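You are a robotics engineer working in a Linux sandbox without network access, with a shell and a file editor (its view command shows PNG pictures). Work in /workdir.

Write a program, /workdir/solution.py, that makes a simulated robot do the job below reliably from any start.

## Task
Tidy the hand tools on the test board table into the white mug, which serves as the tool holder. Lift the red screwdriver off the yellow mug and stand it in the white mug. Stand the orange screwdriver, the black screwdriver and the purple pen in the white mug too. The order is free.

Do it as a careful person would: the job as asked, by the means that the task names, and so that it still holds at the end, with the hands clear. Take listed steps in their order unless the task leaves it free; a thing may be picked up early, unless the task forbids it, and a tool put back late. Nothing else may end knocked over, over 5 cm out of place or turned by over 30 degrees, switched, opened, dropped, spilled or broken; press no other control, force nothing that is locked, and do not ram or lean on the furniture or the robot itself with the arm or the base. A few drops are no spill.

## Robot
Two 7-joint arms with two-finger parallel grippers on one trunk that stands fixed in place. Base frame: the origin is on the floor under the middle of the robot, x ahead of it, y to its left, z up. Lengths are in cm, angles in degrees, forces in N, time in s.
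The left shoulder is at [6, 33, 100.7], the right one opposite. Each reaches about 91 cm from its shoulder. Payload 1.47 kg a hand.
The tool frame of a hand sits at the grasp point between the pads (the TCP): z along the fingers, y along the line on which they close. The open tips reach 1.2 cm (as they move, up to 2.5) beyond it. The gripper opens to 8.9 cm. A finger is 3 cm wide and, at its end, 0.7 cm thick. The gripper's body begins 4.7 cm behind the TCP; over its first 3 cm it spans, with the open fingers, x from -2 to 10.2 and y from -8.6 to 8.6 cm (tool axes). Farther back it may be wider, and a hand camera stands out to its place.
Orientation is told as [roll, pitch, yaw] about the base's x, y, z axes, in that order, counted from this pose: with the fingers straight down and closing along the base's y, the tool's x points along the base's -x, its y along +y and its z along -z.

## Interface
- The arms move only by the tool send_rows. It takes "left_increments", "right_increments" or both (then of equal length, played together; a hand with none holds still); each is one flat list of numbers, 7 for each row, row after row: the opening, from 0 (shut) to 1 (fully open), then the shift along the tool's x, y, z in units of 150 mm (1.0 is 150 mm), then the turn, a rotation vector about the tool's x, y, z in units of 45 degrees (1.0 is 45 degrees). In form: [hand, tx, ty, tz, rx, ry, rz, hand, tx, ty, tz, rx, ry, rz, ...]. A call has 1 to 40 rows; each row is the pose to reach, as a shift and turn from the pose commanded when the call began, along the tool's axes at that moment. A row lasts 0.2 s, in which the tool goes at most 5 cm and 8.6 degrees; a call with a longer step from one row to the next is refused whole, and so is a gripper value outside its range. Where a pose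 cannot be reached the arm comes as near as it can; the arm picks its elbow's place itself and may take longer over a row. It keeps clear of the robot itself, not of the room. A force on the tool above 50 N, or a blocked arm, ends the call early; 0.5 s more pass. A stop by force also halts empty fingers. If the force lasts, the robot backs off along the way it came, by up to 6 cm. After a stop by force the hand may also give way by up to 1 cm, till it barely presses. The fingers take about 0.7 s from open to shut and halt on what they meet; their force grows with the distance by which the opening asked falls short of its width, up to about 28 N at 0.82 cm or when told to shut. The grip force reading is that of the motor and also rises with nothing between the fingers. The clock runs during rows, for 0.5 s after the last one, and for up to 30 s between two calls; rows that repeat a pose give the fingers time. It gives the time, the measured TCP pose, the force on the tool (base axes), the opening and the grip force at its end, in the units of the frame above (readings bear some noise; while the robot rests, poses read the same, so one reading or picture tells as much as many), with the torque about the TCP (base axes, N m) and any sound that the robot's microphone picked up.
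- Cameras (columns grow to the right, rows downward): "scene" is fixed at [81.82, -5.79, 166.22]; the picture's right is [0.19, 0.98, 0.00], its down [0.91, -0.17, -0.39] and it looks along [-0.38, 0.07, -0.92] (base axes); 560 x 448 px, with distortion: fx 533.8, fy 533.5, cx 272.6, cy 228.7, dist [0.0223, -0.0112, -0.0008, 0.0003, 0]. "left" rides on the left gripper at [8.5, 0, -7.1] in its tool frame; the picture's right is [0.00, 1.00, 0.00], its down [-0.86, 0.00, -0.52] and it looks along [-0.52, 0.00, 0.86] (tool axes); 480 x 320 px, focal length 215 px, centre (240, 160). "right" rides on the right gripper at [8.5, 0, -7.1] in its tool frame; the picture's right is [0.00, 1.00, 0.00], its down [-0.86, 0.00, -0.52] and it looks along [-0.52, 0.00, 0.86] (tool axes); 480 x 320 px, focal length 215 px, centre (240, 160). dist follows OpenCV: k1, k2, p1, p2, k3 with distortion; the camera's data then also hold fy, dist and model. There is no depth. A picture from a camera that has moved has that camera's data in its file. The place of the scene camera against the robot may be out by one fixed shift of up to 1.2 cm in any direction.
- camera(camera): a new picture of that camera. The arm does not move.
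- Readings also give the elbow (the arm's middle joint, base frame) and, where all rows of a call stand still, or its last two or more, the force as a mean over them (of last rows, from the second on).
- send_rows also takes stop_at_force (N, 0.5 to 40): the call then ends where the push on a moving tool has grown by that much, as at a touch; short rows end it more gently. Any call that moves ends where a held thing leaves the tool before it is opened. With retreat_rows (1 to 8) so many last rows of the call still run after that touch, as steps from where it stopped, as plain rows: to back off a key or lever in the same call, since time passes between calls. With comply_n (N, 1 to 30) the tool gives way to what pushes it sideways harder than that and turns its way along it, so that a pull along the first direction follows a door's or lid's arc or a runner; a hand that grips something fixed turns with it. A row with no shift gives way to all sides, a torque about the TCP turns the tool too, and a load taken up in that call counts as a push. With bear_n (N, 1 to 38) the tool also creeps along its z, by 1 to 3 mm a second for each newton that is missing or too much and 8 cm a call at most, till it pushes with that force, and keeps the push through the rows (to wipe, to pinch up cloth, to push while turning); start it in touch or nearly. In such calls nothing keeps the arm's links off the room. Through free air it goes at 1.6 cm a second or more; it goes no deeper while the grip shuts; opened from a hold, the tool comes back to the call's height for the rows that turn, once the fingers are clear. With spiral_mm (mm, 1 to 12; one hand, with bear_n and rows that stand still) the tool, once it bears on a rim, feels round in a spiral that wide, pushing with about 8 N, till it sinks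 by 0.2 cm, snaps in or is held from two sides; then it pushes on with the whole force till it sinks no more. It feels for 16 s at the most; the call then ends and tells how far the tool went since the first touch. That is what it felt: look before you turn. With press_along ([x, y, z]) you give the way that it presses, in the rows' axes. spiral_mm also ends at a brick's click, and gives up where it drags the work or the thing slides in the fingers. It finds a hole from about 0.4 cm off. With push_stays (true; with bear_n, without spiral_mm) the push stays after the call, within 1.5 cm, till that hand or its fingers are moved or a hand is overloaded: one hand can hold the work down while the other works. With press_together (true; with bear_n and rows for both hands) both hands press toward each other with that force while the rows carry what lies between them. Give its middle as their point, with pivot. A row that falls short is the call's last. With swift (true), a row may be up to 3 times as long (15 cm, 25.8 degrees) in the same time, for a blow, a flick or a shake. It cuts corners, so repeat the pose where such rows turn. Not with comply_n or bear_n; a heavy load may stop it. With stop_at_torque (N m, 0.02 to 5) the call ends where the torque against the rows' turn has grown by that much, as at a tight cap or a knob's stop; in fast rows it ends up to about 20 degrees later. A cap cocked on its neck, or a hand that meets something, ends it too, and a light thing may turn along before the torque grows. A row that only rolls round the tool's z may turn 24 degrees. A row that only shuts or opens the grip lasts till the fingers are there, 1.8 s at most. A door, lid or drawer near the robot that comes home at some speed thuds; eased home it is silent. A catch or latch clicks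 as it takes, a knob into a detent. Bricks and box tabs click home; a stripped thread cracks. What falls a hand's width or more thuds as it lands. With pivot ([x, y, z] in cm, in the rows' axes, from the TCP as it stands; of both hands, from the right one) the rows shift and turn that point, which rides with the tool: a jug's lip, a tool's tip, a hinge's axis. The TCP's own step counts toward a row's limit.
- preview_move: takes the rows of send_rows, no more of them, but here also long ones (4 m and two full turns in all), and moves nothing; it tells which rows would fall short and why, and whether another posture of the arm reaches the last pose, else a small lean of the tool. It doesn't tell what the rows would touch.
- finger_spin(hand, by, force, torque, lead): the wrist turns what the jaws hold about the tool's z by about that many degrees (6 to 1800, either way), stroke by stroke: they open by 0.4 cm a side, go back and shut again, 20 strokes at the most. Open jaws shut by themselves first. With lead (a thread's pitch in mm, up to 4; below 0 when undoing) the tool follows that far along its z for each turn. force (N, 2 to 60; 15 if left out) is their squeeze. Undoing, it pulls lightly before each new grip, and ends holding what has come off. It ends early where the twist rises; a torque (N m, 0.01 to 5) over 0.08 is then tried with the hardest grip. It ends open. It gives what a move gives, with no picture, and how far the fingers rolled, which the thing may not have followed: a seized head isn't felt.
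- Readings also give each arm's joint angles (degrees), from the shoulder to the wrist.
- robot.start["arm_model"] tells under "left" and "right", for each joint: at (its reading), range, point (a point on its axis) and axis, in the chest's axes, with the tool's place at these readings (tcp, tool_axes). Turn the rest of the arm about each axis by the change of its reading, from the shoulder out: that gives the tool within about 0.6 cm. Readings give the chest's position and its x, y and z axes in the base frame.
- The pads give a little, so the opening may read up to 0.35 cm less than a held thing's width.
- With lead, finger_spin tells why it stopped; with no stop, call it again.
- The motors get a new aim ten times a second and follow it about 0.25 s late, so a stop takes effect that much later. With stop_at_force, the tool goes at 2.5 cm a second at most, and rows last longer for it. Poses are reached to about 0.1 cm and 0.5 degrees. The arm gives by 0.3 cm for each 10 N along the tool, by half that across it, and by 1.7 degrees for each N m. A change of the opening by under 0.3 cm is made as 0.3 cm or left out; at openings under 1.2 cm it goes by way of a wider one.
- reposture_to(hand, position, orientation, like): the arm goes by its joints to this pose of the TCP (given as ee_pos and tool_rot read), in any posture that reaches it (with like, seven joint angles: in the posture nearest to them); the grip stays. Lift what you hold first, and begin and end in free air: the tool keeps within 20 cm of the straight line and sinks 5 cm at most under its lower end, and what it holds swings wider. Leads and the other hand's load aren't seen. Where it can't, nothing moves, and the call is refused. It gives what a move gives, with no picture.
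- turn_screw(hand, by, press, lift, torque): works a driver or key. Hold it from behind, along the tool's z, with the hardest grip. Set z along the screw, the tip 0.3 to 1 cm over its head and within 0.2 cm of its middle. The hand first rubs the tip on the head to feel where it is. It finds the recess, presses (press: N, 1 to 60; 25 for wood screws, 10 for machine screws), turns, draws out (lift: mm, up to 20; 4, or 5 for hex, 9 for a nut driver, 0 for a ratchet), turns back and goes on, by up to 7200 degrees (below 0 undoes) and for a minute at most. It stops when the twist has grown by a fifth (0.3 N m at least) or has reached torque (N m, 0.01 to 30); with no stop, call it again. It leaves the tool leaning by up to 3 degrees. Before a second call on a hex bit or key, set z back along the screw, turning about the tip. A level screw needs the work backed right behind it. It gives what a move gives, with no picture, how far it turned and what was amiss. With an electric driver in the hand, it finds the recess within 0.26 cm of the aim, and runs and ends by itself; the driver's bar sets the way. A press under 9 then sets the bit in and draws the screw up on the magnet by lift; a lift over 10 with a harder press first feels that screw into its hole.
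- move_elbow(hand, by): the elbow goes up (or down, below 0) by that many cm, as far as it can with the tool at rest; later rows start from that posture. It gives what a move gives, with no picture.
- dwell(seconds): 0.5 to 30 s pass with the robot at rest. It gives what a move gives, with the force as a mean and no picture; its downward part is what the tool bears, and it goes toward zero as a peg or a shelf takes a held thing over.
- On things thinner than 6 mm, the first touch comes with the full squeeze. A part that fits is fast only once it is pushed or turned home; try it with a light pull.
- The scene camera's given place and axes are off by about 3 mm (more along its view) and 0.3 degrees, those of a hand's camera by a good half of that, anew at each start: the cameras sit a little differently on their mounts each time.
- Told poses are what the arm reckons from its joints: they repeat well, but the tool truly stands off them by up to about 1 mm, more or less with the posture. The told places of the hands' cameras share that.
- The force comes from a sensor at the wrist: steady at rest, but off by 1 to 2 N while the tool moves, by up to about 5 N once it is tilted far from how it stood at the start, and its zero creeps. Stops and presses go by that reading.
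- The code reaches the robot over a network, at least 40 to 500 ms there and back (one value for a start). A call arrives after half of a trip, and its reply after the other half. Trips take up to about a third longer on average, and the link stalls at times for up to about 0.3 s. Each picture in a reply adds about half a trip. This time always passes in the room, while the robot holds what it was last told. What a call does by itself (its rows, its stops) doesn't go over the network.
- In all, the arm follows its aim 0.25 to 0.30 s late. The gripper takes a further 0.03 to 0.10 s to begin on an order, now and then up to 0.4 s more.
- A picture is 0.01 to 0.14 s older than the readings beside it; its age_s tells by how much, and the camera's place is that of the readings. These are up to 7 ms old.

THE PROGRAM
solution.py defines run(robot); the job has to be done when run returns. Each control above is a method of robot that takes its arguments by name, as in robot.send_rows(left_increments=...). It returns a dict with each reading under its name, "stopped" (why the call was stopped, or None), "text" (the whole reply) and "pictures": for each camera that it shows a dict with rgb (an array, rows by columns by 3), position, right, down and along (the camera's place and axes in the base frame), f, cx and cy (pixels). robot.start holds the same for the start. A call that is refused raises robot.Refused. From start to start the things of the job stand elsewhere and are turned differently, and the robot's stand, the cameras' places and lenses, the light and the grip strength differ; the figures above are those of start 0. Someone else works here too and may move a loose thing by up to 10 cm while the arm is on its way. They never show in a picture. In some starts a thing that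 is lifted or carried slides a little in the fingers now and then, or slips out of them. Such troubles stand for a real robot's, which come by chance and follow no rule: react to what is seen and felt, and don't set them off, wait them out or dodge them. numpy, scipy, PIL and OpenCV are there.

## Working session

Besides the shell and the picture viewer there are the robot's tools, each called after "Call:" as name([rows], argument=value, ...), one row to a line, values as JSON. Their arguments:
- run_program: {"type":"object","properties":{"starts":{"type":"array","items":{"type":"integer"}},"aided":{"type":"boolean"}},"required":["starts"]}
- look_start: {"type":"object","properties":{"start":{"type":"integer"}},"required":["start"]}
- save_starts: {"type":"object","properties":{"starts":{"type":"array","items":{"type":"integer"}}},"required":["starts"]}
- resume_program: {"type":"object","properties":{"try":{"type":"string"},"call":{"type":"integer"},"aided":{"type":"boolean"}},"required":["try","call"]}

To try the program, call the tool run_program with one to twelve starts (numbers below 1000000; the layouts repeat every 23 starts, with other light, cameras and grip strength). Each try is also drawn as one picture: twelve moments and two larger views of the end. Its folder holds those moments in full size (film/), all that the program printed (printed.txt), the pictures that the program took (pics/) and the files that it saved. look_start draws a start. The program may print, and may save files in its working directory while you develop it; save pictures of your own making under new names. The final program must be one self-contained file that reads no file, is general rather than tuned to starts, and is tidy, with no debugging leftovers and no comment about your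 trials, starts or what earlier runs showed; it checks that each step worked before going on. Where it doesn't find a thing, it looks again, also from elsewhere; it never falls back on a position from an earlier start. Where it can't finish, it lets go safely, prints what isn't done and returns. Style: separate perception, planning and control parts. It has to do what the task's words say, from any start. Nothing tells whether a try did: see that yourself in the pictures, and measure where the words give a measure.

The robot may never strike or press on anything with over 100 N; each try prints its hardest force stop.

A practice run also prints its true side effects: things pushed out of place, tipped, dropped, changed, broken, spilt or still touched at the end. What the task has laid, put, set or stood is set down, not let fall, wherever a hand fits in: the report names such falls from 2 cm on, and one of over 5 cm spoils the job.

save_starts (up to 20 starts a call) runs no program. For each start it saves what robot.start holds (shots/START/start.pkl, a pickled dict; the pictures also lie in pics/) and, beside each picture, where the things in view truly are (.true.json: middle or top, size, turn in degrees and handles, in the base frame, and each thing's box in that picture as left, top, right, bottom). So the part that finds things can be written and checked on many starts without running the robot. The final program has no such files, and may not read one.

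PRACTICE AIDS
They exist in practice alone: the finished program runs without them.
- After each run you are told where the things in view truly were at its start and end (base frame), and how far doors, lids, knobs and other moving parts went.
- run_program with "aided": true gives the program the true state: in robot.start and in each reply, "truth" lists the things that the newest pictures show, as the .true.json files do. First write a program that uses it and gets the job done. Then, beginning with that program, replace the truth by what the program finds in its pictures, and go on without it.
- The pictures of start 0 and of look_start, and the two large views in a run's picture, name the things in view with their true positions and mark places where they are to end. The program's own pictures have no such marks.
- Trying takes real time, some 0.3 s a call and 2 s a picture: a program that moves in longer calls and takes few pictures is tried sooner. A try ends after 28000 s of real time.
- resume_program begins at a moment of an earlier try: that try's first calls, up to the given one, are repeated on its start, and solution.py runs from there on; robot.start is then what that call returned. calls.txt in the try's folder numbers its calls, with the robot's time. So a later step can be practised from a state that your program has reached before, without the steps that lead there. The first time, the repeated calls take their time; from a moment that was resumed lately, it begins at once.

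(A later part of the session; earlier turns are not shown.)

```bash
cd /workdir; cat src/c_plan.py
```

```text
# =====================================================================================
# Planning
# =====================================================================================

CLUTTER_HEIGHT = 3.6                    # of the small parts that lie about
TRAVEL_Z = TABLE_Z + 16.5               # above the mugs and all that stands in them
JOINT_STRAIN = np.array([0.25, 0.3, 0.3, 0.3, 0.2, 0.2, 0.05])
JOINT_TRAVEL = np.array([1.0, 1.0, 0.8, 0.8, 0.5, 0.6, 0.4])
PARKED = np.radians([-12, -38, 0, 128, 0, 90, 0])


def gap(spheres, distance):
    return (distance(spheres[..., :3]) - spheres[..., 3]).min(-1)


def strain(q):
    """How awkward postures are: far from the easy one, or close to a joint's limit."""
    room = np.minimum(q - JOINT_LOW, JOINT_HIGH - q)
    return ((q - JOINT_EASY) ** 2 @ JOINT_STRAIN) + 12 * (np.maximum(0.25 - room, 0) ** 2).sum(-1)


def travel(a, b):
    return np.linalg.norm((a - b) * JOINT_TRAVEL, axis=-1)


def frame_of(axis, normal):
    axis, normal = np.broadcast_arrays(axis, normal)
    return np.stack([axis, normal, np.cross(axis, normal)], -1)


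@dataclass
class Hold:
    """How a tool sits in the hand.  The hand lies on the side to which normal points."""
    tool: Tool
    cost: float = 0.0

    @classmethod
    def make(cls, name, lean, flipped, back, depth, cost=0.0):
        """The hand leans back over the butt; its lowest corner reaches depth past the axis."""
        axis = np.array([np.cos(lean), 0, np.sin(lean)])
        normal = np.array([np.sin(lean), 0, -np.cos(lean)])
        corner = np.array([-PAD_HALF * np.sign(lean), 0, PAD_REACH])
        line = corner + depth * normal + np.linspace(-4, 4, 161)[:, None] * axis
        middle = line[(np.abs(line[:, 0]) <= PAD_HALF) & (line[:, 2] <= PAD_REACH)].mean(0)
        mirror = (-1, 1, 1) if flipped else (1, 1, 1)
        return cls(Tool(name, (middle + back * axis) * mirror, axis * mirror), cost)

    @property
    def normal(self):
        return unit(np.cross((0, 1, 0), self.tool.axis)) * np.sign(self.tool.axis[0])

    @property
    def opening(self):
        """Width of the jaws while they come over the tool or leave it."""
        return 2 * self.tool.shape.radius + 1.3

    def hand_poses(self, tip, axis, normal):
        """Poses of the hand that put the tool's tip, axis and normal there."""
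        rotation = frame_of(axis, normal) @ frame_of(self.tool.axis, self.normal).T
        return tip - rotation @ self.tool.tip, rotation


@dataclass
class Stop:
    """A pose at which the hand works, with the posture above it from which it comes down."""
    side: str
    hold: Hold
    position: np.ndarray
    rotation: np.ndarray
    rise: float
    above: np.ndarray
    cost: float
    index: int                          # which of the poses on offer it is

    @property
    def tool(self):
        return self.hold.tool.moved(self.position, self.rotation)


class Planner:
    """Chooses grasps, places, viewpoints and routes that keep clear of all that is known."""

    def __init__(self, arms, joints):
        self.arms = arms
        self.joints = joints                            # each arm's present posture
        self.random = np.random.default_rng(0)

    # ---- clearance

    @staticmethod
    def room_gap(world, spheres):
        """Clearance from the test board and the panel, less a margin for their placing."""
        def board(points):
            return TABLE_DEPTH - 2.5 + 0.08 * np.minimum(points[..., 2] - TABLE_Z, 30) - world.table.depth(points)
        clear = np.full(len(spheres), 9.0)
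        if world.table is not None:
            clear = np.minimum(clear, gap(spheres, board))
        if world.panel is not None:
            clear = np.minimum(clear, gap(spheres, world.panel.distance) - 1.2)
        return clear

    def hand_gap(self, world, position, rotation, opening):
        """Clearance of the hand from all but the tools in the white mug, and from those."""
        pads = placed(pad_spheres(opening), position, rotation)
        palm = placed(palm_spheres(opening) + (0, 0, 0, 0.4), position, rotation)
        hand = np.concatenate([pads, palm], 1)
        firm = np.minimum(self.room_gap(world, hand), gap(palm, lambda p: p[..., 2] - TABLE_Z))
        loose = np.full(len(hand), 9.0)
        for mug in world.mugs.values():
            firm = np.minimum(firm, gap(hand, mug.distance))
        for name, tool in world.tools.items():
            if world.stands(name):
                loose = np.minimum(loose, gap(hand, tool.distance))
            else:
                firm = np.minimum(firm, gap(hand, tool.distance) + 0.3)
        return firm, loose

    def arm_gap(self, world, side, q, other=None):
        """Clearance of the arm's links from the room, and of arm and hand from the robot."""
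        arm = self.arms[side]
        links = arm.links(q)
        position, rotation, points, _ = arm.forward(q)
        hand = placed(np.array([(0, 0, -1, 5.5), (0, 0, -9, 7), (8, 0, -8, 3), (0, 0, -22, 6)]), position, rotation)
        both = np.concatenate([hand, links], 1)
        low = gap(links, lambda p: p[..., 2] - TABLE_Z - 2)
        for mug in world.mugs.values():
            low = np.minimum(low, gap(links, lambda p: segment_distance(p, mug.floor, mug.rim) - 9))
        walls = gap(both, lambda p: np.minimum(np.minimum(68 - p[..., 1], 85 + p[..., 1]), p[..., 0] + 32))
        front = both[:, :7]
        own = np.minimum(gap(front, lambda p: segment_distance(p, arm.shoulder - 27 * UP, arm.shoulder) - 9.5),
                         self.sphere_gap(hand, links[:, -4:]))
        twin = SIDES[side == "left"]
        rest = self.body(twin, self.joints[twin] if other is None else other)
        return np.minimum.reduce([self.room_gap(world, links) - 0.5, low, walls, own, self.sphere_gap(both, rest) - 3])

    def body(self, side, q):
        """Coarse spheres over a whole arm and its column."""
        arm = self.arms[side]
        position, rotation, _, _ = arm.forward(q)
        hand = placed(np.array([(0, 0, -2, 8.5), (0, 0, -10, 8), (8, 0, -8, 3), (0, 0, -22, 6)]), position, rotation)
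        column = np.array([[(*(arm.shoulder - drop * UP), 10) for drop in (0, 12, 24)]])
        return np.concatenate([hand, arm.links(q), column], 1)

    @staticmethod
    def sphere_gap(a, b):
        between = np.linalg.norm(a[:, :, None, :3] - b[:, None, :, :3], axis=-1)
        return (between - a[:, :, None, 3] - b[:, None, :, 3]).min((1, 2))

    def travel_gap(self, world, side, q, load, other=None):
        """Clearance on the way, where hand and load stay above all the small things."""
        position, rotation, _, _ = self.arms[side].forward(q)
        local = [pad_spheres(4.0)[[0, 1, 4, 5]], palm_spheres(4.0)] + ([load.spheres()] if load else [])
        hand = placed(np.vstack(local), position, rotation)
        floor = gap(hand, lambda p: p[..., 2] - TRAVEL_Z) + 1.5
        return np.minimum.reduce([self.room_gap(world, hand), floor, self.arm_gap(world, side, q, other)])

    # ---- stops

    def stops(self, world, side, hold, position, rotation, cost, like, count, apart=0.25):
        """The best few of these poses that the arm can come straight down to, in postures that far apart."""
        arm = self.arms[side]
        index, q = arm.postures(position, rotation, like)
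        if not len(index):
            return []
        score = cost[index] + strain(q) + (0 if like is None else 0.5 * travel(q, like))
        best = np.argsort(score)[:100 + 4 * count]
        index, q, score = index[best], q[best], score[best]
        local = np.vstack([pad_spheres(hold.opening), palm_spheres(hold.opening), hold.tool.spheres()])
        lowest = gap(placed(local, position[index], rotation[index]), lambda p: p[..., 2])
        rise = np.maximum(TRAVEL_Z + 0.5 - lowest, 7.0)
        track, fine = arm.follow(q, rise[:, None] * UP)
        clear = self.arm_gap(world, side, track[:, ::2].reshape(-1, 7), PARKED).reshape(len(q), -1).min(1)
        score += 0.5 * strain(track[:, -1]) + 0.3 * np.maximum(2.5 - clear, 0) ** 2
        found = []
        for k in np.argsort(score):
            if fine[k] and clear[k] > 0 and all(travel(track[k, -1], s.above) >= apart for s in found):
                i = index[k]
                found.append(Stop(side, hold, position[i], rotation[i], rise[k], track[k, -1], score[k], i))
                if len(found) == count:
                    break
        return found

    def column_gap(self, world, position, rotation, opening, heights=(0, 1.5, 3.5, 6, 10)):
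        """The hand's clearances all the way down to the poses."""
        gaps = [self.hand_gap(world, position + h * UP, rotation, opening) for h in heights]
        return np.min(gaps, 0)

    @staticmethod
    def holds(tool, any_lean=False):
        """Ways to hold a tool, each with a cost; with any_lean also those that cannot stand it up."""
        shape = tool.shape
        lying = tool.at(12)[2] < TABLE_Z + shape.radius + 0.6
        depth = shape.radius - 0.1 if lying else shape.radius + 0.2
        leans = [(45, False, 0.0), (35, False, 0.1), (25, False, 0.7), (12, False, 1.6), (55, False, 1.2),
                 (14, True, 1.6), (0, True, 2.2), (0, False, 2.6)]
        backs = [(shape.length - 1.2 - 0.9 * shape.radius, 0.0)]
        if any_lean:
            leans += [(-20, True, 2.0), (-40, True, 2.5), (-14, False, 2.5)]
            backs += [(back, 0.5) for back in ((10.5, 9.0) if shape.radius > 0.5 else (10.0, 7.0, 4.0))]
        return [Hold.make(tool.name, np.radians(lean), flipped, back, depth, cost + more)
                for (lean, flipped, cost), (back, more) in product(leans, backs)]

    def grasps(self, world, tool, side, hold, like=None, count=3):
        """Stops at which this hand takes the tool with this hold."""
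        level = unit(np.cross(tool.axis, UP) + (1e-6, 0, 0))
        steep = abs(tool.axis[2]) > 0.3
        rolls = np.radians(np.arange(-180, 180, 20) if steep else [0])
        normal = turned(tool.axis, rolls) @ np.cross(level, tool.axis)
        position, rotation = hold.hand_poses(tool.tip, tool.axis, normal)
        firm, loose = self.column_gap(world.without(tool.name), position, rotation, hold.opening)
        clear = np.minimum(firm, loose + 0.3)
        ok = (clear > 0) & (rotation[:, 2, 2] < -0.2)
        cost = hold.cost + 1.5 * np.maximum(1.2 - clear, 0) ** 2
        return self.stops(world, side, hold, position[ok], rotation[ok], cost[ok], like, count)

    def stands(self, world, side, hold, like, count=3, shunned=()):
        """Stops at which this hand stands its tool in the white mug, leaning close to the rim."""
        mug = world.mugs["white"]
        world = world.without(hold.tool.name)
        slant, foot, aside, bearing = np.array(list(product(
            (2.5, 1.3), (1.2, 0.3, -0.8), (-1.0, 0.0, 1.0), np.radians(np.arange(0, 360, 20))))).T
        out = heading(bearing)
        tip = mug.floor + foot[:, None] * out + aside[:, None] * np.cross(UP, out)
        axis = unit(tip - (mug.rim + slant[:, None] * out))
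        crowding = 0.3 * aside ** 2 + 0.5 * (2.5 - slant) + 2 * np.maximum(1.8 - slant + foot, 0)
        for spot in shunned:
            crowding += 4 * np.exp(-np.sum((tip[:, :2] - spot[:2]) ** 2, 1))
        if others := [tool for name, tool in world.tools.items() if world.stands(name)]:
            turn = hold.hand_poses(tip, axis, unit(np.cross(axis, out)))
            body = placed(hold.tool.spheres(), *turn)
            swept = np.concatenate([body + (0, 0, h, 0) for h in (0, 1, 2, 3.5, 5, 7)], 1)
            crowding += sum(2.5 * np.maximum(0.7 - gap(swept, tool.distance), 0) ** 2 for tool in others)
        best = np.arange(len(tip)).reshape(2, 9, 18)
        best = np.take_along_axis(best, crowding[best].argmin(1)[:, None], 1).ravel()
        pick, roll = (grid.ravel() for grid in np.meshgrid(best, np.radians(np.arange(0, 360, 15))))
        normal = unit(heading(roll) - axis[pick] * np.sum(heading(roll) * axis[pick], 1, keepdims=True))
        position, rotation = hold.hand_poses(tip[pick], axis[pick], normal)
        reach = np.linalg.norm(position - 24.7 * rotation[:, :, 2] - self.arms[side].shoulder, axis=1)
        ok = np.flatnonzero(reach < 72)
        firm, loose = self.column_gap(world, position[ok], rotation[ok], hold.opening - 0.3, (0, 1.5, 3.5))
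        over_clutter = gap(placed(palm_spheres(hold.opening), position[ok], rotation[ok]), lambda p: p[..., 2])
        firm = np.minimum(firm, over_clutter - TABLE_Z - CLUTTER_HEIGHT)
        facing = np.sum(normal * out[pick], 1)[ok]
        cost = (crowding[pick[ok]] + 2 * np.maximum(1.0 - firm, 0) ** 2 + 2.5 * np.maximum(1.0 - loose, 0) ** 2
                + 0.6 * (1 + facing))
        order = np.array([k for k in np.argsort(cost) if firm[k] > 0.1][:140], int)
        return self.stops(world, side, hold, position[ok[order]], rotation[ok[order]], cost[order], like, count)

    def direct(self, world, tool):
        """The cost, grasp and stand of the cheapest way into the mug with one hand, or None."""
        options = []
        for side, hold in product(SIDES, self.holds(tool)):
            if grasps := self.grasps(world, tool, side, hold):
                idle = 0.15 * travel(grasps[0].above, self.joints[side])
                options.append((grasps[0].cost + idle, grasps))
        best, best_cost = None, np.inf
        for cost, grasps in sorted(options, key=lambda option: option[0]):
            if cost + 1.5 > best_cost:
                break
            first = grasps[0]
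            for grasp, stand in product(grasps, self.stands(world, first.side, first.hold, first.above)):
                total = (cost - first.cost + grasp.cost + stand.cost
                         + 0.5 * (travel(grasp.above, stand.above) - travel(first.above, stand.above)))
                if total < best_cost:
                    best, best_cost = (grasp, stand), total
        return best and (best_cost, *best)

    def spots(self, world, name, bare):
        """Tips and axes of the tool lying on free parts of the table."""
        shape = TOOLS[name]
        x, y, yaw = np.array(list(product(range(28, 84, 4), range(-62, 44, 4), np.radians(range(0, 360, 30))))).T
        axis = heading(yaw)
        tip = np.c_[x, y, np.full(len(x), TABLE_Z + shape.radius)] + shape.length / 2 * axis
        line = tip[:, None] - np.linspace(0, shape.length + 1, 9)[:, None] * axis[:, None]
        room = np.minimum(bare(line), world.table.depth(line) - 2)
        for thing in [world.panel, *world.mugs.values(), *world.without(name).tools.values()]:
            room = np.minimum(room, thing.distance(line))
        room = np.minimum(room[:, :5].min(1) + 1.2, room[:, 5:].min(1))
        free = room > 2.8
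        return tip[free], axis[free], 0.25 * np.maximum(5.5 - room[free], 0) ** 2

    def lying_stops(self, world, side, hold, tip, axis, cost, like, count):
        """Stops for this hold at the poses of a tool that lies flat."""
        position, rotation = hold.hand_poses(tip, axis, UP)
        position[:, 2] += np.maximum(TABLE_Z + 0.1 - self.fingertips(position, rotation), 0)
        firm, loose = self.column_gap(world.without(hold.tool.name), position, rotation, hold.opening, (0, 5))
        clear = np.minimum(firm, loose)
        ok = np.flatnonzero((clear > 0.5) & np.isfinite(cost))
        cost = cost + 0.5 * np.maximum(2.5 - clear, 0) ** 2
        stops = self.stops(world, side, hold, position[ok], rotation[ok], cost[ok], like, count, apart=0)
        return [replace(stop, index=ok[stop.index]) for stop in stops]

    @staticmethod
    def fingertips(position, rotation):
        """Height of the lowest corner of the pads."""
        return position[..., 2] + PAD_REACH * rotation[..., 2, 2] - PAD_HALF * np.abs(rotation[..., 2, 0])

    def good_spots(self, world, name, bare):
        """Free spots, each with the cost of getting the tool from there into the mug."""
        tip, axis, cramped = self.spots(world, name, bare)
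        onward = np.full(len(tip), np.inf)
        if len(tip):
            for side, hold in product(SIDES, self.holds(Tool(name, tip[0], axis[0]))[:3]):
                for stand in self.stands(world, side, hold, None, 1):
                    cost = cramped + hold.cost + stand.cost
                    for stop in self.lying_stops(world, side, hold, tip, axis, cost, stand.above, 100):
                        onward[stop.index] = min(onward[stop.index], stop.cost)
        good = np.isfinite(onward)
        return tip[good], axis[good], onward[good]

    def lay_down(self, world, side, hold, like, spots):
        """The best stop at which to lay a held tool down for a better grasp, or None."""
        tip, axis, onward = spots
        way = np.linalg.norm(tip - self.arms[side].pose(like)[0], axis=1)
        stops = self.lying_stops(world, side, hold, tip, axis, onward + 0.02 * way, like, 1) if len(tip) else []
        return stops[0] if stops else None

    def relay(self, world, tool, bare):
        """The cost, grasp and lay-down of the cheapest way into the mug by a second grasp, or None."""
        spots = self.good_spots(world, tool.name, bare)
        grasps = [grasp for side, hold in product(SIDES, self.holds(tool, any_lean=True))
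                  for grasp in self.grasps(world, tool, side, hold, count=1)]
        plans = []
        for grasp in sorted(grasps, key=lambda stop: stop.cost)[:6]:
            if rest := self.lay_down(world, grasp.side, grasp.hold, grasp.above, spots):
                plans.append((grasp.cost + rest.cost, grasp, rest))
        return min(plans, key=lambda plan: plan[0], default=None)

    # ---- viewpoints and routes

    def viewpoint(self, world, target, distance, sides=SIDES, seen_from=()):
        """A hand and a posture whose camera looks steeply at the target, from a new direction."""
        slopes = [(0, 0)] + list(product((0.25, 0.5, 0.75), np.radians(range(0, 360, 45))))
        slope, bearing, roll = np.array([(*s, r) for s in slopes for r in np.radians(range(0, 360, 30))]).T
        sight = -np.cos(slope)[:, None] * UP - np.sin(slope)[:, None] * heading(bearing)
        across = unit(np.cross(sight, heading(roll)))
        rotation = frame_of(sight, across) @ frame_of(unit([-0.42, 0, 0.91]), np.array([0.0, 1, 0])).T
        eye = target - distance * sight
        position = eye - rotation @ CAMERA_PLACE
        cost = 4 * slope ** 2
        for earlier in seen_from:
            cost += 8 * np.exp(-(np.linalg.norm(unit(earlier - target) + sight, axis=1) / 0.35) ** 2)
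        if world.panel is not None:
            ray = target + np.linspace(0.1, 1, 10)[:, None, None] * (eye - target)
            cost += np.maximum(7 - world.panel.distance(ray).min(0), 0)
        views = []
        for side in sides:
            index, q = self.arms[side].postures(position, rotation, self.joints[side])
            score = cost[index] + strain(q) + 0.5 * travel(q, self.joints[side])
            score += 0.5 * travel(self.joints[SIDES[side == "left"]], PARKED)
            best = np.argsort(score)[:150]
            if len(best):
                clear = self.travel_gap(world, side, q[best], None, PARKED)
                views += [(score[k], side, q[k]) for k in best[clear > 2][:1]]
        return min(views, key=lambda view: view[0])[1:] if views else None

    def route(self, world, side, goal, load=None):
        """Postures from the present one to the goal, joined by clear straight lines, or None."""
        start, arm = self.joints[side], self.arms[side]
        need = min(1.5, *(self.travel_gap(world, side, np.array([start, goal]), load) - 0.4))

        def clear(path):
            for a, b in zip(path, path[1:]):
                q = np.linspace(a, b, 3 + int(travel(a, b) / 0.03))
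                for part in (q[2::6], q):
                    if self.travel_gap(world, side, part, load).min() < need:
                        return False
            return True

        def cost(paths):
            total = travel(paths[:, 1:], paths[:, :-1]).sum(1)
            if load:
                q = np.linspace(paths[:, :-1], paths[:, 1:], 5).transpose(1, 0, 2, 3)
                position, rotation, _, _ = arm.forward(q.reshape(-1, 7))
                middle = (position + rotation @ load.at(9.0)).reshape(len(paths), -1, 3)
                total += 0.15 * np.maximum(9 - world.table.depth(middle), 0).mean(1) + 0.06 * middle[..., 2].max(1)
            return total

        for spread in (0.12, 0.3, 0.6, 1.0):
            count = 120
            share = np.sort(self.random.uniform(0.1, 0.9, (count, 2, 1)), 1)
            via = start + share * (goal - start) + spread * self.random.normal(0, 0.6, (count, 1, 7))
            via += spread * self.random.normal(0, 0.3, via.shape)
            via[:, :, 1] -= spread * self.random.uniform(0, 1, (count, 1))
            via[::2, 1] = via[::2, 0]
            via[0] = (start + goal) / 2
            via = np.clip(via, JOINT_LOW, JOINT_HIGH)
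            via = via[self.travel_gap(world, side, via.reshape(-1, 7), load).reshape(count, 2).min(1) >= need]
            paths = np.concatenate([np.tile(start, (len(via), 1, 1)), via, np.tile(goal, (len(via), 1, 1))], 1)
            for path in paths[np.argsort(cost(paths))] if len(via) else []:
                if clear(path):
                    detour = travel(path[1:], path[:-1]).sum() - travel(start, goal)
                    return [goal] if detour < 1e-6 else [b for a, b in zip(path, path[1:]) if travel(a, b) > 0]
        return None
```

```bash
cd /workdir; cat src/d_hands.py; cat dev/x_aided.py dev/spy.py dev/build.py dev/tw.py dev/common.py dev/data.py
```

```text
# =====================================================================================
# Control
# =====================================================================================

FINGERS_DOWN = np.diag([-1.0, 1.0, -1.0])               # the pose from which orientations count
ROW_SHIFT, ROW_TURN = 15.0, np.radians(45)              # the units of a row
TOUCH = 3.0                                             # force in N that counts as a touch


class Hands:
    """The robot's controls, and its latest readings."""

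    def __init__(self, robot):
        self.robot = robot
        self.readings, self.joints = {}, {}
        self.note(robot.start)
        self.asked = {side: self.width(side) for side in SIDES}

    def note(self, reply):
        self.readings.update(reply)
        for side in SIDES:
            self.joints[side] = np.radians(self.readings[f"{side}_joint angles"])
        return reply

    def pose(self, side):
        angles = self.readings[f"{side}_tool_rot"]
        return (np.array(self.readings[f"{side}_ee_pos"], float),
                Rotation.from_euler("xyz", angles, degrees=True).as_matrix() @ FINGERS_DOWN)

    def width(self, side):
        return self.readings[f"{side}_grip_width"]

    def rows(self, side, shifts, turns, **options):
        opening = np.full(len(shifts), np.clip(self.asked[side] / FULL_OPENING, 0, 1))
        flat = np.c_[opening, shifts / ROW_SHIFT, turns / ROW_TURN].ravel().tolist()
        return self.note(self.robot.send_rows(**{f"{side}_increments": flat}, **options))

    def jaws(self, side, width):
        self.asked[side] = width
        self.rows(side, np.zeros((3, 3)), np.zeros((3, 3)))

    def line(self, side, position, rotation=None, step=2.0, guard=None):
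        """Moves the tool straight to a pose, by step cm a row.  False if something stopped it."""
        here, facing = self.pose(side)
        shift = facing.T @ (position - here)
        turn = np.zeros(3) if rotation is None else Rotation.from_matrix(facing.T @ rotation).as_rotvec()
        count = np.clip(np.ceil(max(np.linalg.norm(shift) / step, np.linalg.norm(turn) / 0.07)), 1, 40)
        share = np.arange(1, count + 1)[:, None] / count
        options = {} if guard is None else {"stop_at_force": guard}
        return not self.rows(side, share * shift, share * turn, **options)["stopped"]

    def shift(self, side, by, **options):
        return self.line(side, self.pose(side)[0] + by, **options)

    def swing(self, side, q, position, rotation):
        """Moves by the joints to a posture that has this pose.  False if it did not get there."""
        angles = Rotation.from_matrix(rotation @ FINGERS_DOWN).as_euler("xyz", degrees=True)
        try:
            reply = self.note(self.robot.reposture_to(
                hand=side, position=position.tolist(), orientation=angles.tolist(), like=np.degrees(q).tolist()))
        except self.robot.Refused:
            return False
        return not reply["stopped"]

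    def picture(self, camera):
        return self.robot.camera(camera=camera)["pictures"][camera]

def run(robot):
    robot=Spy(robot)
    np.set_printoptions(precision=2,suppress=True,linewidth=170)
    try: job(robot)
    finally: robot.save()
def tool_from(t,name):
    a=heading(np.radians(t['yaw'])); tl=np.radians(t['tilt'])
    ax=a*np.cos(tl)-UP*np.sin(tl)
    return Tool(name,np.array(t['centre'])+ax*TOOLS[name].length/2,ax)
def job(robot):
    H=Hands(robot); st=robot.start
    P=Planner({h:Arm(st['arm_model'][h],np.array(st['chest position']),st['chest axes']) for h in SIDES},H.joints)
    w=World(); low=[]
    for t in st['truth']:
        if t['name']=='mug':
            a=np.radians(t['yaw']); n='white' if t['size'][2]>10 else 'yellow'
            w.mugs[n]=Mug(n,np.array(t['centre'][:2])-1.95*heading(a)[:2],a)
        if t['name']=='door entry panel': w.panel=Panel(np.array(t['centre'][:2]),np.radians(t['yaw']))
        if t['name']=='pen': w.tools['purple']=tool_from(t,'purple')
        if t['name']=='terminal screwdriver':
            if t['centre'][2]>80: w.tools['red']=tool_from(t,'red')
            else: low.append(t)
    for t,n in zip(low,('orange','black')): w.tools[n]=tool_from(t,n)
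    inw=heading(w.mugs['yellow'].handle-np.pi/2)
    w.table=Table(inw,w.mugs['yellow'].floor@inw-(18 if w.mugs['yellow'].xy[0]>56 and abs(inw[1])<.1 else 8.8))
    def pic(c,tag,held=None):
        robot.tag=tag; H.picture(c)
        T=robot.truth or []
        rods=[t for t in T if t['name'] in('pen','terminal screwdriver')]
        names=list(w.tools)
        if rods:
            C=np.array([[np.linalg.norm((held if held is not None and held.name==n else w.tools[n]).at(7.3)-t['centre'])+100*((t['name']=='pen')!=(n=='purple')) for n in names] for t in rods])
            for i,j in zip(*optimize.linear_sum_assignment(C)):
                n=names[j]; new=tool_from(rods[i],n)
                if (held is None or held.name!=n) and new.offset(w.tools[n])>0.7 and not w.stands(n): print('   moved',tag,n,w.tools[n].tip,w.tools[n].axis,'->',new.tip,new.axis)
                w.tools[n]=new
        for t in T:
            if t['name']=='mug':
                a=np.radians(t['yaw']); n='white' if t['size'][2]>10 else 'yellow'
                m=Mug(n,np.array(t['centre'][:2])-1.95*heading(a)[:2],a)
                if np.linalg.norm(m.xy-w.mugs[n].xy)>0.3: print('   MUG moved',tag,n,w.mugs[n].xy,m.xy,t['yaw'],t['tilt'])
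                w.mugs[n]=m
            if t['name']=='door entry panel' and np.linalg.norm(w.panel.xy-t['centre'][:2])>0.5: print('   PANEL moved',t); w.panel=Panel(np.array(t['centre'][:2]),np.radians(t['yaw']))
    def go(side,q,load=None,park=True):
        tw=SIDES[side=='left']
        if park and travel(H.joints[tw],PARKED)>0.3: go(tw,PARKED,None,False)
        path=P.route(w,side,q,load)
        if path is None: print('NO ROUTE'); return False
        for b in path:
            a=H.joints[side]; n=int(np.ceil(np.abs((b-a)*[1,1,1,1,.8,.8,.6]).max()/0.6))
            for qq in np.linspace(a,b,n+1)[1:]:
                H.swing(side,qq,*P.arms[side].pose(qq))
                if load and H.width(side)<0.25: return False
        return True
    def inhand(side,hold,tag):
        exp=hold.tool.moved(*H.pose(side)); pic(side,tag,exp)
        t=w.tools[exp.name].seen_from(*H.pose(side))
        if np.linalg.norm(t.at(7.5)-hold.tool.at(7.5))>0.3 or H.width(side)<0.3: print('   hand',tag,'w',H.width(side),H.readings[side+'_grip_force'],'dmid',t.at(7.5)-hold.tool.at(7.5),'dax',t.axis-hold.tool.axis,'t',H.readings['time'])
    def fetch(n):
        r=P.direct(w,w.tools[n]); rel=False
        if not r or r[0]>7:
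            rr=P.relay(w,w.tools[n],lambda p:(p-w.mugs['yellow'].floor)@np.cross(UP,inw)+28)
            if rr and (not r or rr[0]+1<r[0]): r=rr; rel=True
        if not r: print('no plan',n); return
        c,g,p=r; side=g.side; hold=g.hold; a=hold.tool.axis
        print(n,side,'relay' if rel else '',round(c,1),'beta',np.degrees(np.arctan2(a[2],a[0])).round())
        old=w.tools[n]
        H.jaws(side,hold.opening)
        if not go(side,g.above): return
        pic(side,'hover '+n)
        if w.tools[n].offset(old)>0.5: return
        H.line(side,g.position+5*UP,g.rotation); pic(side,'near '+n)
        if w.tools[n].offset(old)>0.5: H.shift(side,(g.rise-5)*UP); return
        H.line(side,g.position+1.0*UP,g.rotation,step=0.5,guard=TOUCH)
        lying=P.fingertips(g.position,g.rotation)<TABLE_Z+0.3
        free=H.line(side,g.position-(0.5 if lying else 0)*UP,g.rotation,step=0.15,guard=TOUCH)
        z=P.fingertips(*H.pose(side))
        if not free: H.shift(side,0.08*UP)
        H.jaws(side,0)
        inhand(side,hold,'closed '+n)
        H.shift(side,g.rise*UP,step=1.5)
        inhand(side,hold,'lifted '+n)
        if H.width(side)<0.25: print('   LOST'); pic('scene','lost'); return
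        if not go(side,p.above,hold.tool): print('   LOST on way'); pic('scene','lost'); pic(side,'lost'); return
        inhand(side,hold,'above '+n); pic('scene','above '+n,hold.tool.moved(*H.pose(side)))
        if not rel:
            p2=P.stands(w,side,hold,H.joints[side],1)
            if p2 and np.linalg.norm(p2[0].position-p.position)>3: p=p2[0]; go(side,p.above,hold.tool); print('   replanned')
        free=H.line(side,p.position+6*UP,p.rotation,step=0.5,guard=TOUCH)
        inhand(side,hold,'mid '+n)
        free=free and H.line(side,p.position+1.0*UP,p.rotation,step=0.4,guard=TOUCH)
        free=free and H.line(side,p.position-1.2*UP,p.rotation,step=0.15,guard=TOUCH)
        print('   set',not free,(H.pose(side)[0]-p.position),H.readings[side+'_ft_force'],'tip',p.tool.tip-w.mugs['white'].floor,p.tool.axis)
        inhand(side,hold,'down '+n)
        H.jaws(side,hold.opening-0.3)
        H.shift(side,4*UP,step=0.6); H.shift(side,(p.rise-4)*UP)
        w.tools[n]=p.tool if rel else w.mugs['white'].leaning(n,np.arctan2(-p.tool.axis[1],-p.tool.axis[0]))
        pic(side,'left '+n)
        if not rel:
            v=P.viewpoint(w,w.mugs['white'].rim,25,(side,))
            if v: H.jaws(side,8.9); go(*v); pic(side,'mug '+n)
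    for side in SIDES:
        if gap(placed(palm_spheres(8.9),*[x[None] for x in H.pose(side)]),lambda p:p[...,2])[0]<115: H.line(side,np.array([*H.pose(side)[0][:2],113]))
    for side in SIDES: go(side,PARKED,None,False)
    pic('scene','parked'); pic('left','parked'); pic('right','parked')
    v=P.viewpoint(w,w.mugs['white'].rim,25); go(*v); pic(v[0],'mug')
    for n in TOOLS:
        for k in range(4):
            if w.stands(n) or w.tools[n].tip[2]<60: break
            fetch(n)
    for side in SIDES: go(side,PARKED,None,False)
    pic('scene','end')
    print('END',{n:w.stands(n) for n in TOOLS})
    print([(n,round(t.at(7.3)[2],1),round(np.degrees(np.arccos(abs(t.axis[2]))))) for n,t in w.tools.items()])


import pickle as _pk, time as _tm
class Spy:
    """dev only: records calls, pictures and truth"""
    def __init__(s,robot):
        s.r=robot; s.start=robot.start; s.Refused=robot.Refused; s.state=dict(robot.start); s.log=[]; s.tag=''; s.n=0
        s.truth=robot.start.get('truth')
        s.log.append(dict(tag='start',n=0,pictures=robot.start['pictures'],state={k:v for k,v in s.state.items() if k not in('pictures','text','truth')},truth=s.truth))
    def __getattr__(s,name):
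        f=getattr(s.r,name)
        def call(**k):
            try: r=f(**k)
            except s.r.Refused as x:
                print('   !REFUSED',name,x); raise
            s.n+=1
            s.state.update(r)
            if r.get('truth') is not None: s.truth=r['truth']
            if name=='reposture_to':
                dev=np.array(k['like'])-r[k['hand']+'_joint angles']
                if np.abs(dev).max()>8 and (abs(k['like'][1])>12 or np.abs(dev[[1,3,4,5,6]]).max()>8): print('   !DEV',k['hand'],np.round(k['like']),dev.round())
            if r.get('stopped') and 'as much as was asked' not in r['stopped']: print('   !STOP',s.n,name,r['stopped'][:200])
            for key in r:
                if 'sound' in key or 'heard' in key or 'microphone' in key: print('   !SOUND',s.n,key,r[key])
            if r.get('pictures'):
                s.log.append(dict(tag=s.tag,n=s.n,pictures=r['pictures'],state={k:v for k,v in s.state.items() if k not in('pictures','text','truth','arm_model')},truth=r.get('truth')))
            return r
        return call
    def save(s): _pk.dump(s.log,open('log.pkl','wb'))
import sys
parts=sys.argv[1:] or ['a_head','b_see','c_plan','d_control']
import os
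txt=''.join(open(f'/workdir/src/{p}.py' if os.path.exists(f'/workdir/src/{p}.py') else f'/workdir/dev/{p}.py').read() for p in parts)
open('/workdir/solution.py','w').write(txt)
from common import *
import sys,time
def loadsrc(*parts):
    g=sys.modules['__main__'].__dict__
    for p in parts: exec(compile(open(f'/workdir/src/{p}.py').read(),f'/workdir/src/{p}.py','exec'),g)
    for m in ('tw','t_mask','data'):
        if m in sys.modules: sys.modules[m].__dict__.update({k:v for k,v in g.items() if not k.startswith('__')})
def tool_from(t,name):
    a=heading(np.radians(t['yaw'])); tl=np.radians(t['tilt'])
    ax=a*np.cos(tl)-UP*np.sin(tl)
    return Tool(name,np.array(t['centre'])+ax*TOOLS[name].length/2,ax)
def true_world(s):
    T=truth(s); w=World(); low=[]
    for t in T:
        if t['name']=='mug':
            a=np.radians(t['yaw']); n='white' if t['size'][2]>10 else 'yellow'
            w.mugs[n]=Mug(n,np.array(t['centre'][:2])-1.95*heading(a)[:2],a)
        if t['name']=='door entry panel': w.panel=Panel(np.array(t['centre'][:2]),np.radians(t['yaw']))
        if t['name']=='pen': w.tools['purple']=tool_from(t,'purple')
        if t['name']=='terminal screwdriver':
            if t['centre'][2]>80: w.tools['red']=tool_from(t,'red')
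            else: low.append(t)
    for t,n in zip(low,('orange','black')): w.tools[n]=tool_from(t,n)
    inw=heading(w.mugs['yellow'].handle-np.pi/2)
    w.table=Table(inw,w.mugs['yellow'].floor@inw-(18 if s%23==15 else 8.8))
    return w
def planner(s):
    d=load(s)
    arms={h:Arm(d['arm_model'][h],np.array(d['chest position']),d['chest axes']) for h in SIDES}
    return Planner(arms,{h:PARKED.copy() for h in SIDES})
import pickle, json, glob, os, numpy as np, cv2
def load(s):
    return pickle.load(open(f'/workdir/shots/{s}/start.pkl','rb'))
def truth(s):
    out=[]
    for c in ['scene','left','right']:
        for t in json.load(open(f'/workdir/shots/{s}/pics/000_{c}.true.json'))['things']:
            if not any(t['centre']==o['centre'] for o in out): out.append(t)
    return out
def starts():
    return sorted(int(os.path.basename(p)) for p in glob.glob('/workdir/shots/*'))
def sheet(ims,cols,path,labels=None):
    h=max(i.shape[0] for i in ims); w=max(i.shape[1] for i in ims)
    rows=(len(ims)+cols-1)//cols
    S=np.zeros((rows*h,cols*w,3),np.uint8)
    for k,i in enumerate(ims):
        i=np.ascontiguousarray(i.copy())
        if labels is not None: cv2.putText(i,str(labels[k]),(4,16),0,0.55,(0,255,255),2)
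        S[k//cols*h:k//cols*h+i.shape[0],k%cols*w:k%cols*w+i.shape[1]]=i
    cv2.imwrite(path,S[...,::-1])
from tw import *
def logs():
    for f in sorted(glob.glob('/workdir/runs/*/log.pkl')):
        yield f.split('/')[-2], pickle.load(open(f,'rb'))
```

```bash
cd /workdir; cat dev/t_see.py dev/t_logs.py dev/t_mask.py dev/t_held.py dev/t_plan.py dev/logsheet.py dev/t_show.py; ls shots; ls shots/0 shots/0/pics
```

```text
from t_mask import *
loadsrc('a_head','b_see','c_plan')
import warnings; warnings.simplefilter('error',RuntimeWarning)
np.set_printoptions(precision=1,suppress=True,linewidth=190)
def wrap(a,p=360): return (np.degrees(a)+p/2)%p-p/2
for s in [int(a) for a in sys.argv[1:]] or starts():
    d=load(s); w=true_world(s); arms=planner(s).arms; t0=time.time()
    V={c:View(p,covers(d,arms)) for c,p in d['pictures'].items()}
    T=find_table(list(V.values())); t1=time.time()
    P,ps=find_panel(list(V.values()),T); t2=time.time()
    out=f"{s:2d} T {wrap(np.arctan2(T.inward[1],T.inward[0])-np.arctan2(w.table.inward[1],w.table.inward[0])):4.1f} {T.depth(w.mugs['yellow'].floor):4.1f} P {np.linalg.norm(P.xy-w.panel.xy):4.1f} {wrap(P.yaw-w.panel.yaw,180):3.0f} {ps:.2f}"
    W=World(T,P)
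    for n in MUGS:
        m,sc=find_mug(V['scene'],n,T); W.mugs[n]=m
        out+=f" {n[0]} {np.linalg.norm(m.xy-w.mugs[n].xy):4.1f} {'None' if m.handle is None else '%4.0f'%wrap(m.handle-w.mugs[n].handle)} {sc:.2f}"
    t3=time.time()
    for n in TOOLS:
        f=sorted(find_tool(V['scene'],n,W),key=lambda x:-x[1]); t,sc=f[0]
        out+=f" |{n[0]} {t.offset(w.tools[n]):4.1f} {sc:.2f}/{f[1][1]:.2f}"
    print(out,f'{t1-t0:.1f} {t2-t1:.1f} {t3-t2:.1f} {time.time()-t3:.1f}')
from t_mask import *
loadsrc('a_head','b_see','c_plan')
import warnings; warnings.simplefilter('error',RuntimeWarning)
from multiprocessing import Pool
np.set_printoptions(precision=2,suppress=True,linewidth=190)
COL=dict(red=(255,0,0),orange=(255,160,0),black=(0,255,255),purple=(255,0,255))
def one(a):
    name,L=a; s=int(name.split('start')[1]); w=true_world(s); arms=planner(s).arms; out=[]
    for i,e in enumerate(L):
        if e['tag'] not in('mug black','mug purple'): continue
        for c,p in e['pictures'].items():
            v=View(p,covers(e['state'],arms)); m,_=find_mug(v,'white',w.table); z=3; txt=[]
            im=cv2.resize(p['rgb'],None,fx=z,fy=z,interpolation=cv2.INTER_CUBIC)
            for n in TOOLS:
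                t,sc=find_standing(v,n,m); txt.append(f"{n[0]}{sc*100:.0f}")
                px=np.nan_to_num((v.project(t.at(np.array([0,t.shape.coloured[0],t.shape.length])))+.5)*z).astype(int)
                if sc>0.25: cv2.line(im,tuple(px[0]),tuple(px[2]),COL[n],1); cv2.circle(im,tuple(px[1]),3,COL[n],1)
            c=(v.project(m.rim)*z).astype(int); im=np.ascontiguousarray(np.pad(im,((200,200),(200,200),(0,0)))[c[1]+10:c[1]+390,c[0]+10:c[0]+390])
            cv2.putText(im,' '.join(txt),(4,36),0,0.55,(255,255,255),2); out.append(im)
    for i,e in enumerate(L):
        if e['tag'] in('mug','mug red','mug orange'):
            (c,p),=e['pictures'].items(); v=View(p,covers(e['state'],arms)); m,_=find_mug(v,'white',w.table)
            print(name,e['tag'],{n:round(float(find_standing(v,n,m)[1]),2) for n in TOOLS})
    return out
if __name__=='__main__':
    cv2.setNumThreads(1)
    with Pool(2) as P: R=sum(P.map(one,[x for x in logs() if x[0][:3] in('007','008')]),[])
    sheet(R,4,'../v/a.png')
from data import *
loadsrc('a_head','b_see','c_plan')
def covers(state,arms):
    out=[]
    for side in SIDES:
        q=np.radians(state[side+'_joint angles']); w=state[side+'_grip_width']
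        pos=np.array(state[side+'_ee_pos']); R=Rotation.from_euler('xyz',state[side+'_tool_rot'],degrees=True).as_matrix()@np.diag([-1.,1,-1])
        out+=[placed(np.vstack([pad_spheres(w),palm_spheres(w)]),pos[None],R[None])[0],arms[side].links(q)[0]]
    return np.vstack(out)
if __name__=='__main__':
    name,L=[x for x in logs() if x[0]=='008_start11'][0]
    arms=planner(11).arms; ims=[];lab=[]
    for i in (0,1,4,5,7,16,44,48,50,54):
        e=L[i]
        for c,p in e['pictures'].items():
            t=time.time(); v=View(p,covers(e['state'],arms)); t=time.time()-t
            im=np.clip(p['rgb']*1.5,0,255).astype(np.uint8); m=np.isnan(v.maps['wood']); im[m]=im[m]*0.6+(0,70,0); ims.append(im); lab.append(f"{i} {e['tag']} {t:.2f}")
    sheet(ims,4,'../v/a.png',lab)
from t_mask import *
import re
loadsrc('a_head','b_see','c_plan')
np.set_printoptions(precision=2,suppress=True,linewidth=190)
for name,L in logs():
    if name[:3] not in('007','008'): continue
    s=int(name.split('start')[1]); arms=planner(s).arms
    plans=re.findall(r'^(\w+) (left|right) (\w*) [\d.]+ beta (\S+)',open(f'/workdir/runs/{name}/printed.txt').read(),re.M); k=-1
    for i,e in enumerate(L):
        tag=e['tag'].split()[0]
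        if tag=='hover': k+=1
        if tag not in('lifted','above') or 'scene' in e['pictures']: continue
        n,side,rel,beta=plans[k]; beta=float(beta)
        if rel: continue
        st=e['state']; shape=TOOLS[n]
        h=Hold.make(n,np.radians(beta),False,shape.length-1.2-0.9*shape.radius,shape.radius+(0.2 if n=='red' else -0.1))
        pos=np.array(st[side+'_ee_pos']); R=Rotation.from_euler('xyz',st[side+'_tool_rot'],degrees=True).as_matrix()@np.diag([-1.,1,-1])
        v=View(e['pictures'][side],covers(st,arms)); t,best,ch,s0=find_held(v,h.tool,pos,R)
        print(name[4:],e['tag'],beta,st[side+'_grip_width'],f'{best:.2f} {s0:.2f}',ch*(1,1,57.3),'dtip',t.tip-h.tool.tip)
from tw import *
loadsrc('a_head','c_plan')
np.set_printoptions(precision=1,suppress=True,linewidth=170)
D=lambda q:np.degrees(q).round().astype(int)
def beta(g): a=g.hold.tool.axis; return np.degrees(np.arctan2(a[2],a[0]))
for s in [int(a) for a in sys.argv[1:]] or [s for s in starts() if s<23]:
    w=true_world(s); P=planner(s)
    for n in TOOLS:
        t=time.time(); r=P.direct(w,w.tools[n])
        if not r or r[1].cost>4:
            rr=P.relay(w,w.tools[n],lambda p:np.full(p.shape[:-1],9.))
            if rr: 
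                print(s,n,'  relay',r and round(r[0],1),rr[1].side,f'{rr[0]:.1f} g{rr[1].cost:.1f} b{beta(rr[1]):.0f}',D(rr[1].above),rr[2].tool.tip,rr[2].tool.axis,round(time.time()-t,1))
                if not r or rr[0]<r[0]: w.tools[n]=rr[2].tool; r=P.direct(w,w.tools[n])
        t=time.time()-t
        if not r: print(s,n,'NONE',round(t,1)); continue
        c,g,p=r; P.joints[SIDES[g.side=='left']]=PARKED
        t1=time.time(); r1=P.route(w,g.side,g.above); P.joints[g.side]=g.above; r2=P.route(w,g.side,p.above,g.hold.tool); t1=time.time()-t1
        print(s,n,g.side,f'{c:.1f} g{g.cost:.1f} p{p.cost:.1f} b{beta(g):.0f} tilt {np.degrees(np.arccos(-p.rotation[2,2])):.0f} t{t:.1f} route',r1 and len(r1),r2 and len(r2),round(t1,1))
        w.tools[n]=w.mugs['white'].leaning(n,np.arctan2(-p.tool.axis[1],-p.tool.axis[0])); P.joints[g.side]=p.above
    v=P.viewpoint(w,w.mugs['white'].rim,25); print('   view',v and (v[0],D(v[1])))
from common import *
import sys
L=pickle.load(open(glob.glob(f'/workdir/runs/{sys.argv[1]}*/log.pkl')[0],'rb'))
pat=sys.argv[2].split(',') if len(sys.argv)>2 else ['']
ims=[];lab=[]
for i,e in enumerate(L):
    for c,p in e['pictures'].items():
        t=f"{i} {e['tag']} {c}"
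        if any(q in t or q==f'#{i}' for q in pat): ims.append(p['rgb']); lab.append(t)
print(len(ims))
sheet(ims,int(sys.argv[3]) if len(sys.argv)>3 else 4,'/workdir/v/a.png',lab)
from t_mask import *
loadsrc('a_head','b_see','c_plan')
R=pickle.load(open('/tmp/R.pkl','rb')); Ls=dict(logs())
COL=dict(red=(255,0,0),orange=(255,160,0),black=(0,255,255),purple=(255,0,255))
def draw(r,zoom=None,k=1):
    e=Ls[r['run']][r['i']]; p=e['pictures'][r['cam']]; v=View(p,[]); z=3 if zoom else 1
    im=cv2.resize(p['rgb'],None,fx=z,fy=z,interpolation=cv2.INTER_CUBIC); txt=[]
    for n,f in r['tools'].items():
        f=sorted(f,key=lambda x:-x[2]); tip,ax,sc,seen=f[0]
        st=max(x[2] for x in f if abs(x[1][2])>0.7)
        if sc<0.2: continue
        t=Tool(n,tip,ax); px=np.nan_to_num((v.project(t.at(np.array([0,t.shape.coloured[0],t.shape.length])))+.5)*z).astype(int)
        cv2.line(im,tuple(px[0]),tuple(px[2]),COL[n],1); cv2.circle(im,tuple(px[1]),3,COL[n],1); txt.append(f"{n[0]}{sc*100:.0f}"+('' if st==sc else f'/{st*100:.0f}'))
    if zoom:
        c=(v.project(np.array([*r['mugs']['white'][0],84]))*z).astype(int); im=np.pad(im,((200,200),(200,200),(0,0)))[c[1]+10:c[1]+390,c[0]+10:c[0]+390]
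    im=np.ascontiguousarray(im); cv2.putText(im,' '.join(txt),(4,36),0,0.55,(255,255,255),2)
    return im
if __name__=='__main__':
    S=[r for r in R if (r['tag'] in('mug black','mug purple') and r['mugs']['white'])]
    ims=[draw(r,True) for r in S]; lab=[r['run'][4:]+' '+str(r['i']) for r in S]
    for a in(('start9',59),('start15',45),('start15',14)):
        r=[r for r in R if r['run'].endswith(a[0]) and r['i']==a[1]][0]; ims.append(cv2.resize(draw(r),(420,336))); lab.append(a)
    sheet(ims,5,'../v/a.png',lab)
0
10
11
12
13
14
15
16
17
18
19
2
21
22
23
25
26
27
29
3
31
32
33
34
35
36
37
38
39
4
6
8
9
shots/0:
pics
start.pkl

shots/0/pics:
000_left.json
000_left.png
000_left.true.json
000_right.json
000_right.png
000_right.true.json
000_scene.json
000_scene.png
000_scene.true.json
```

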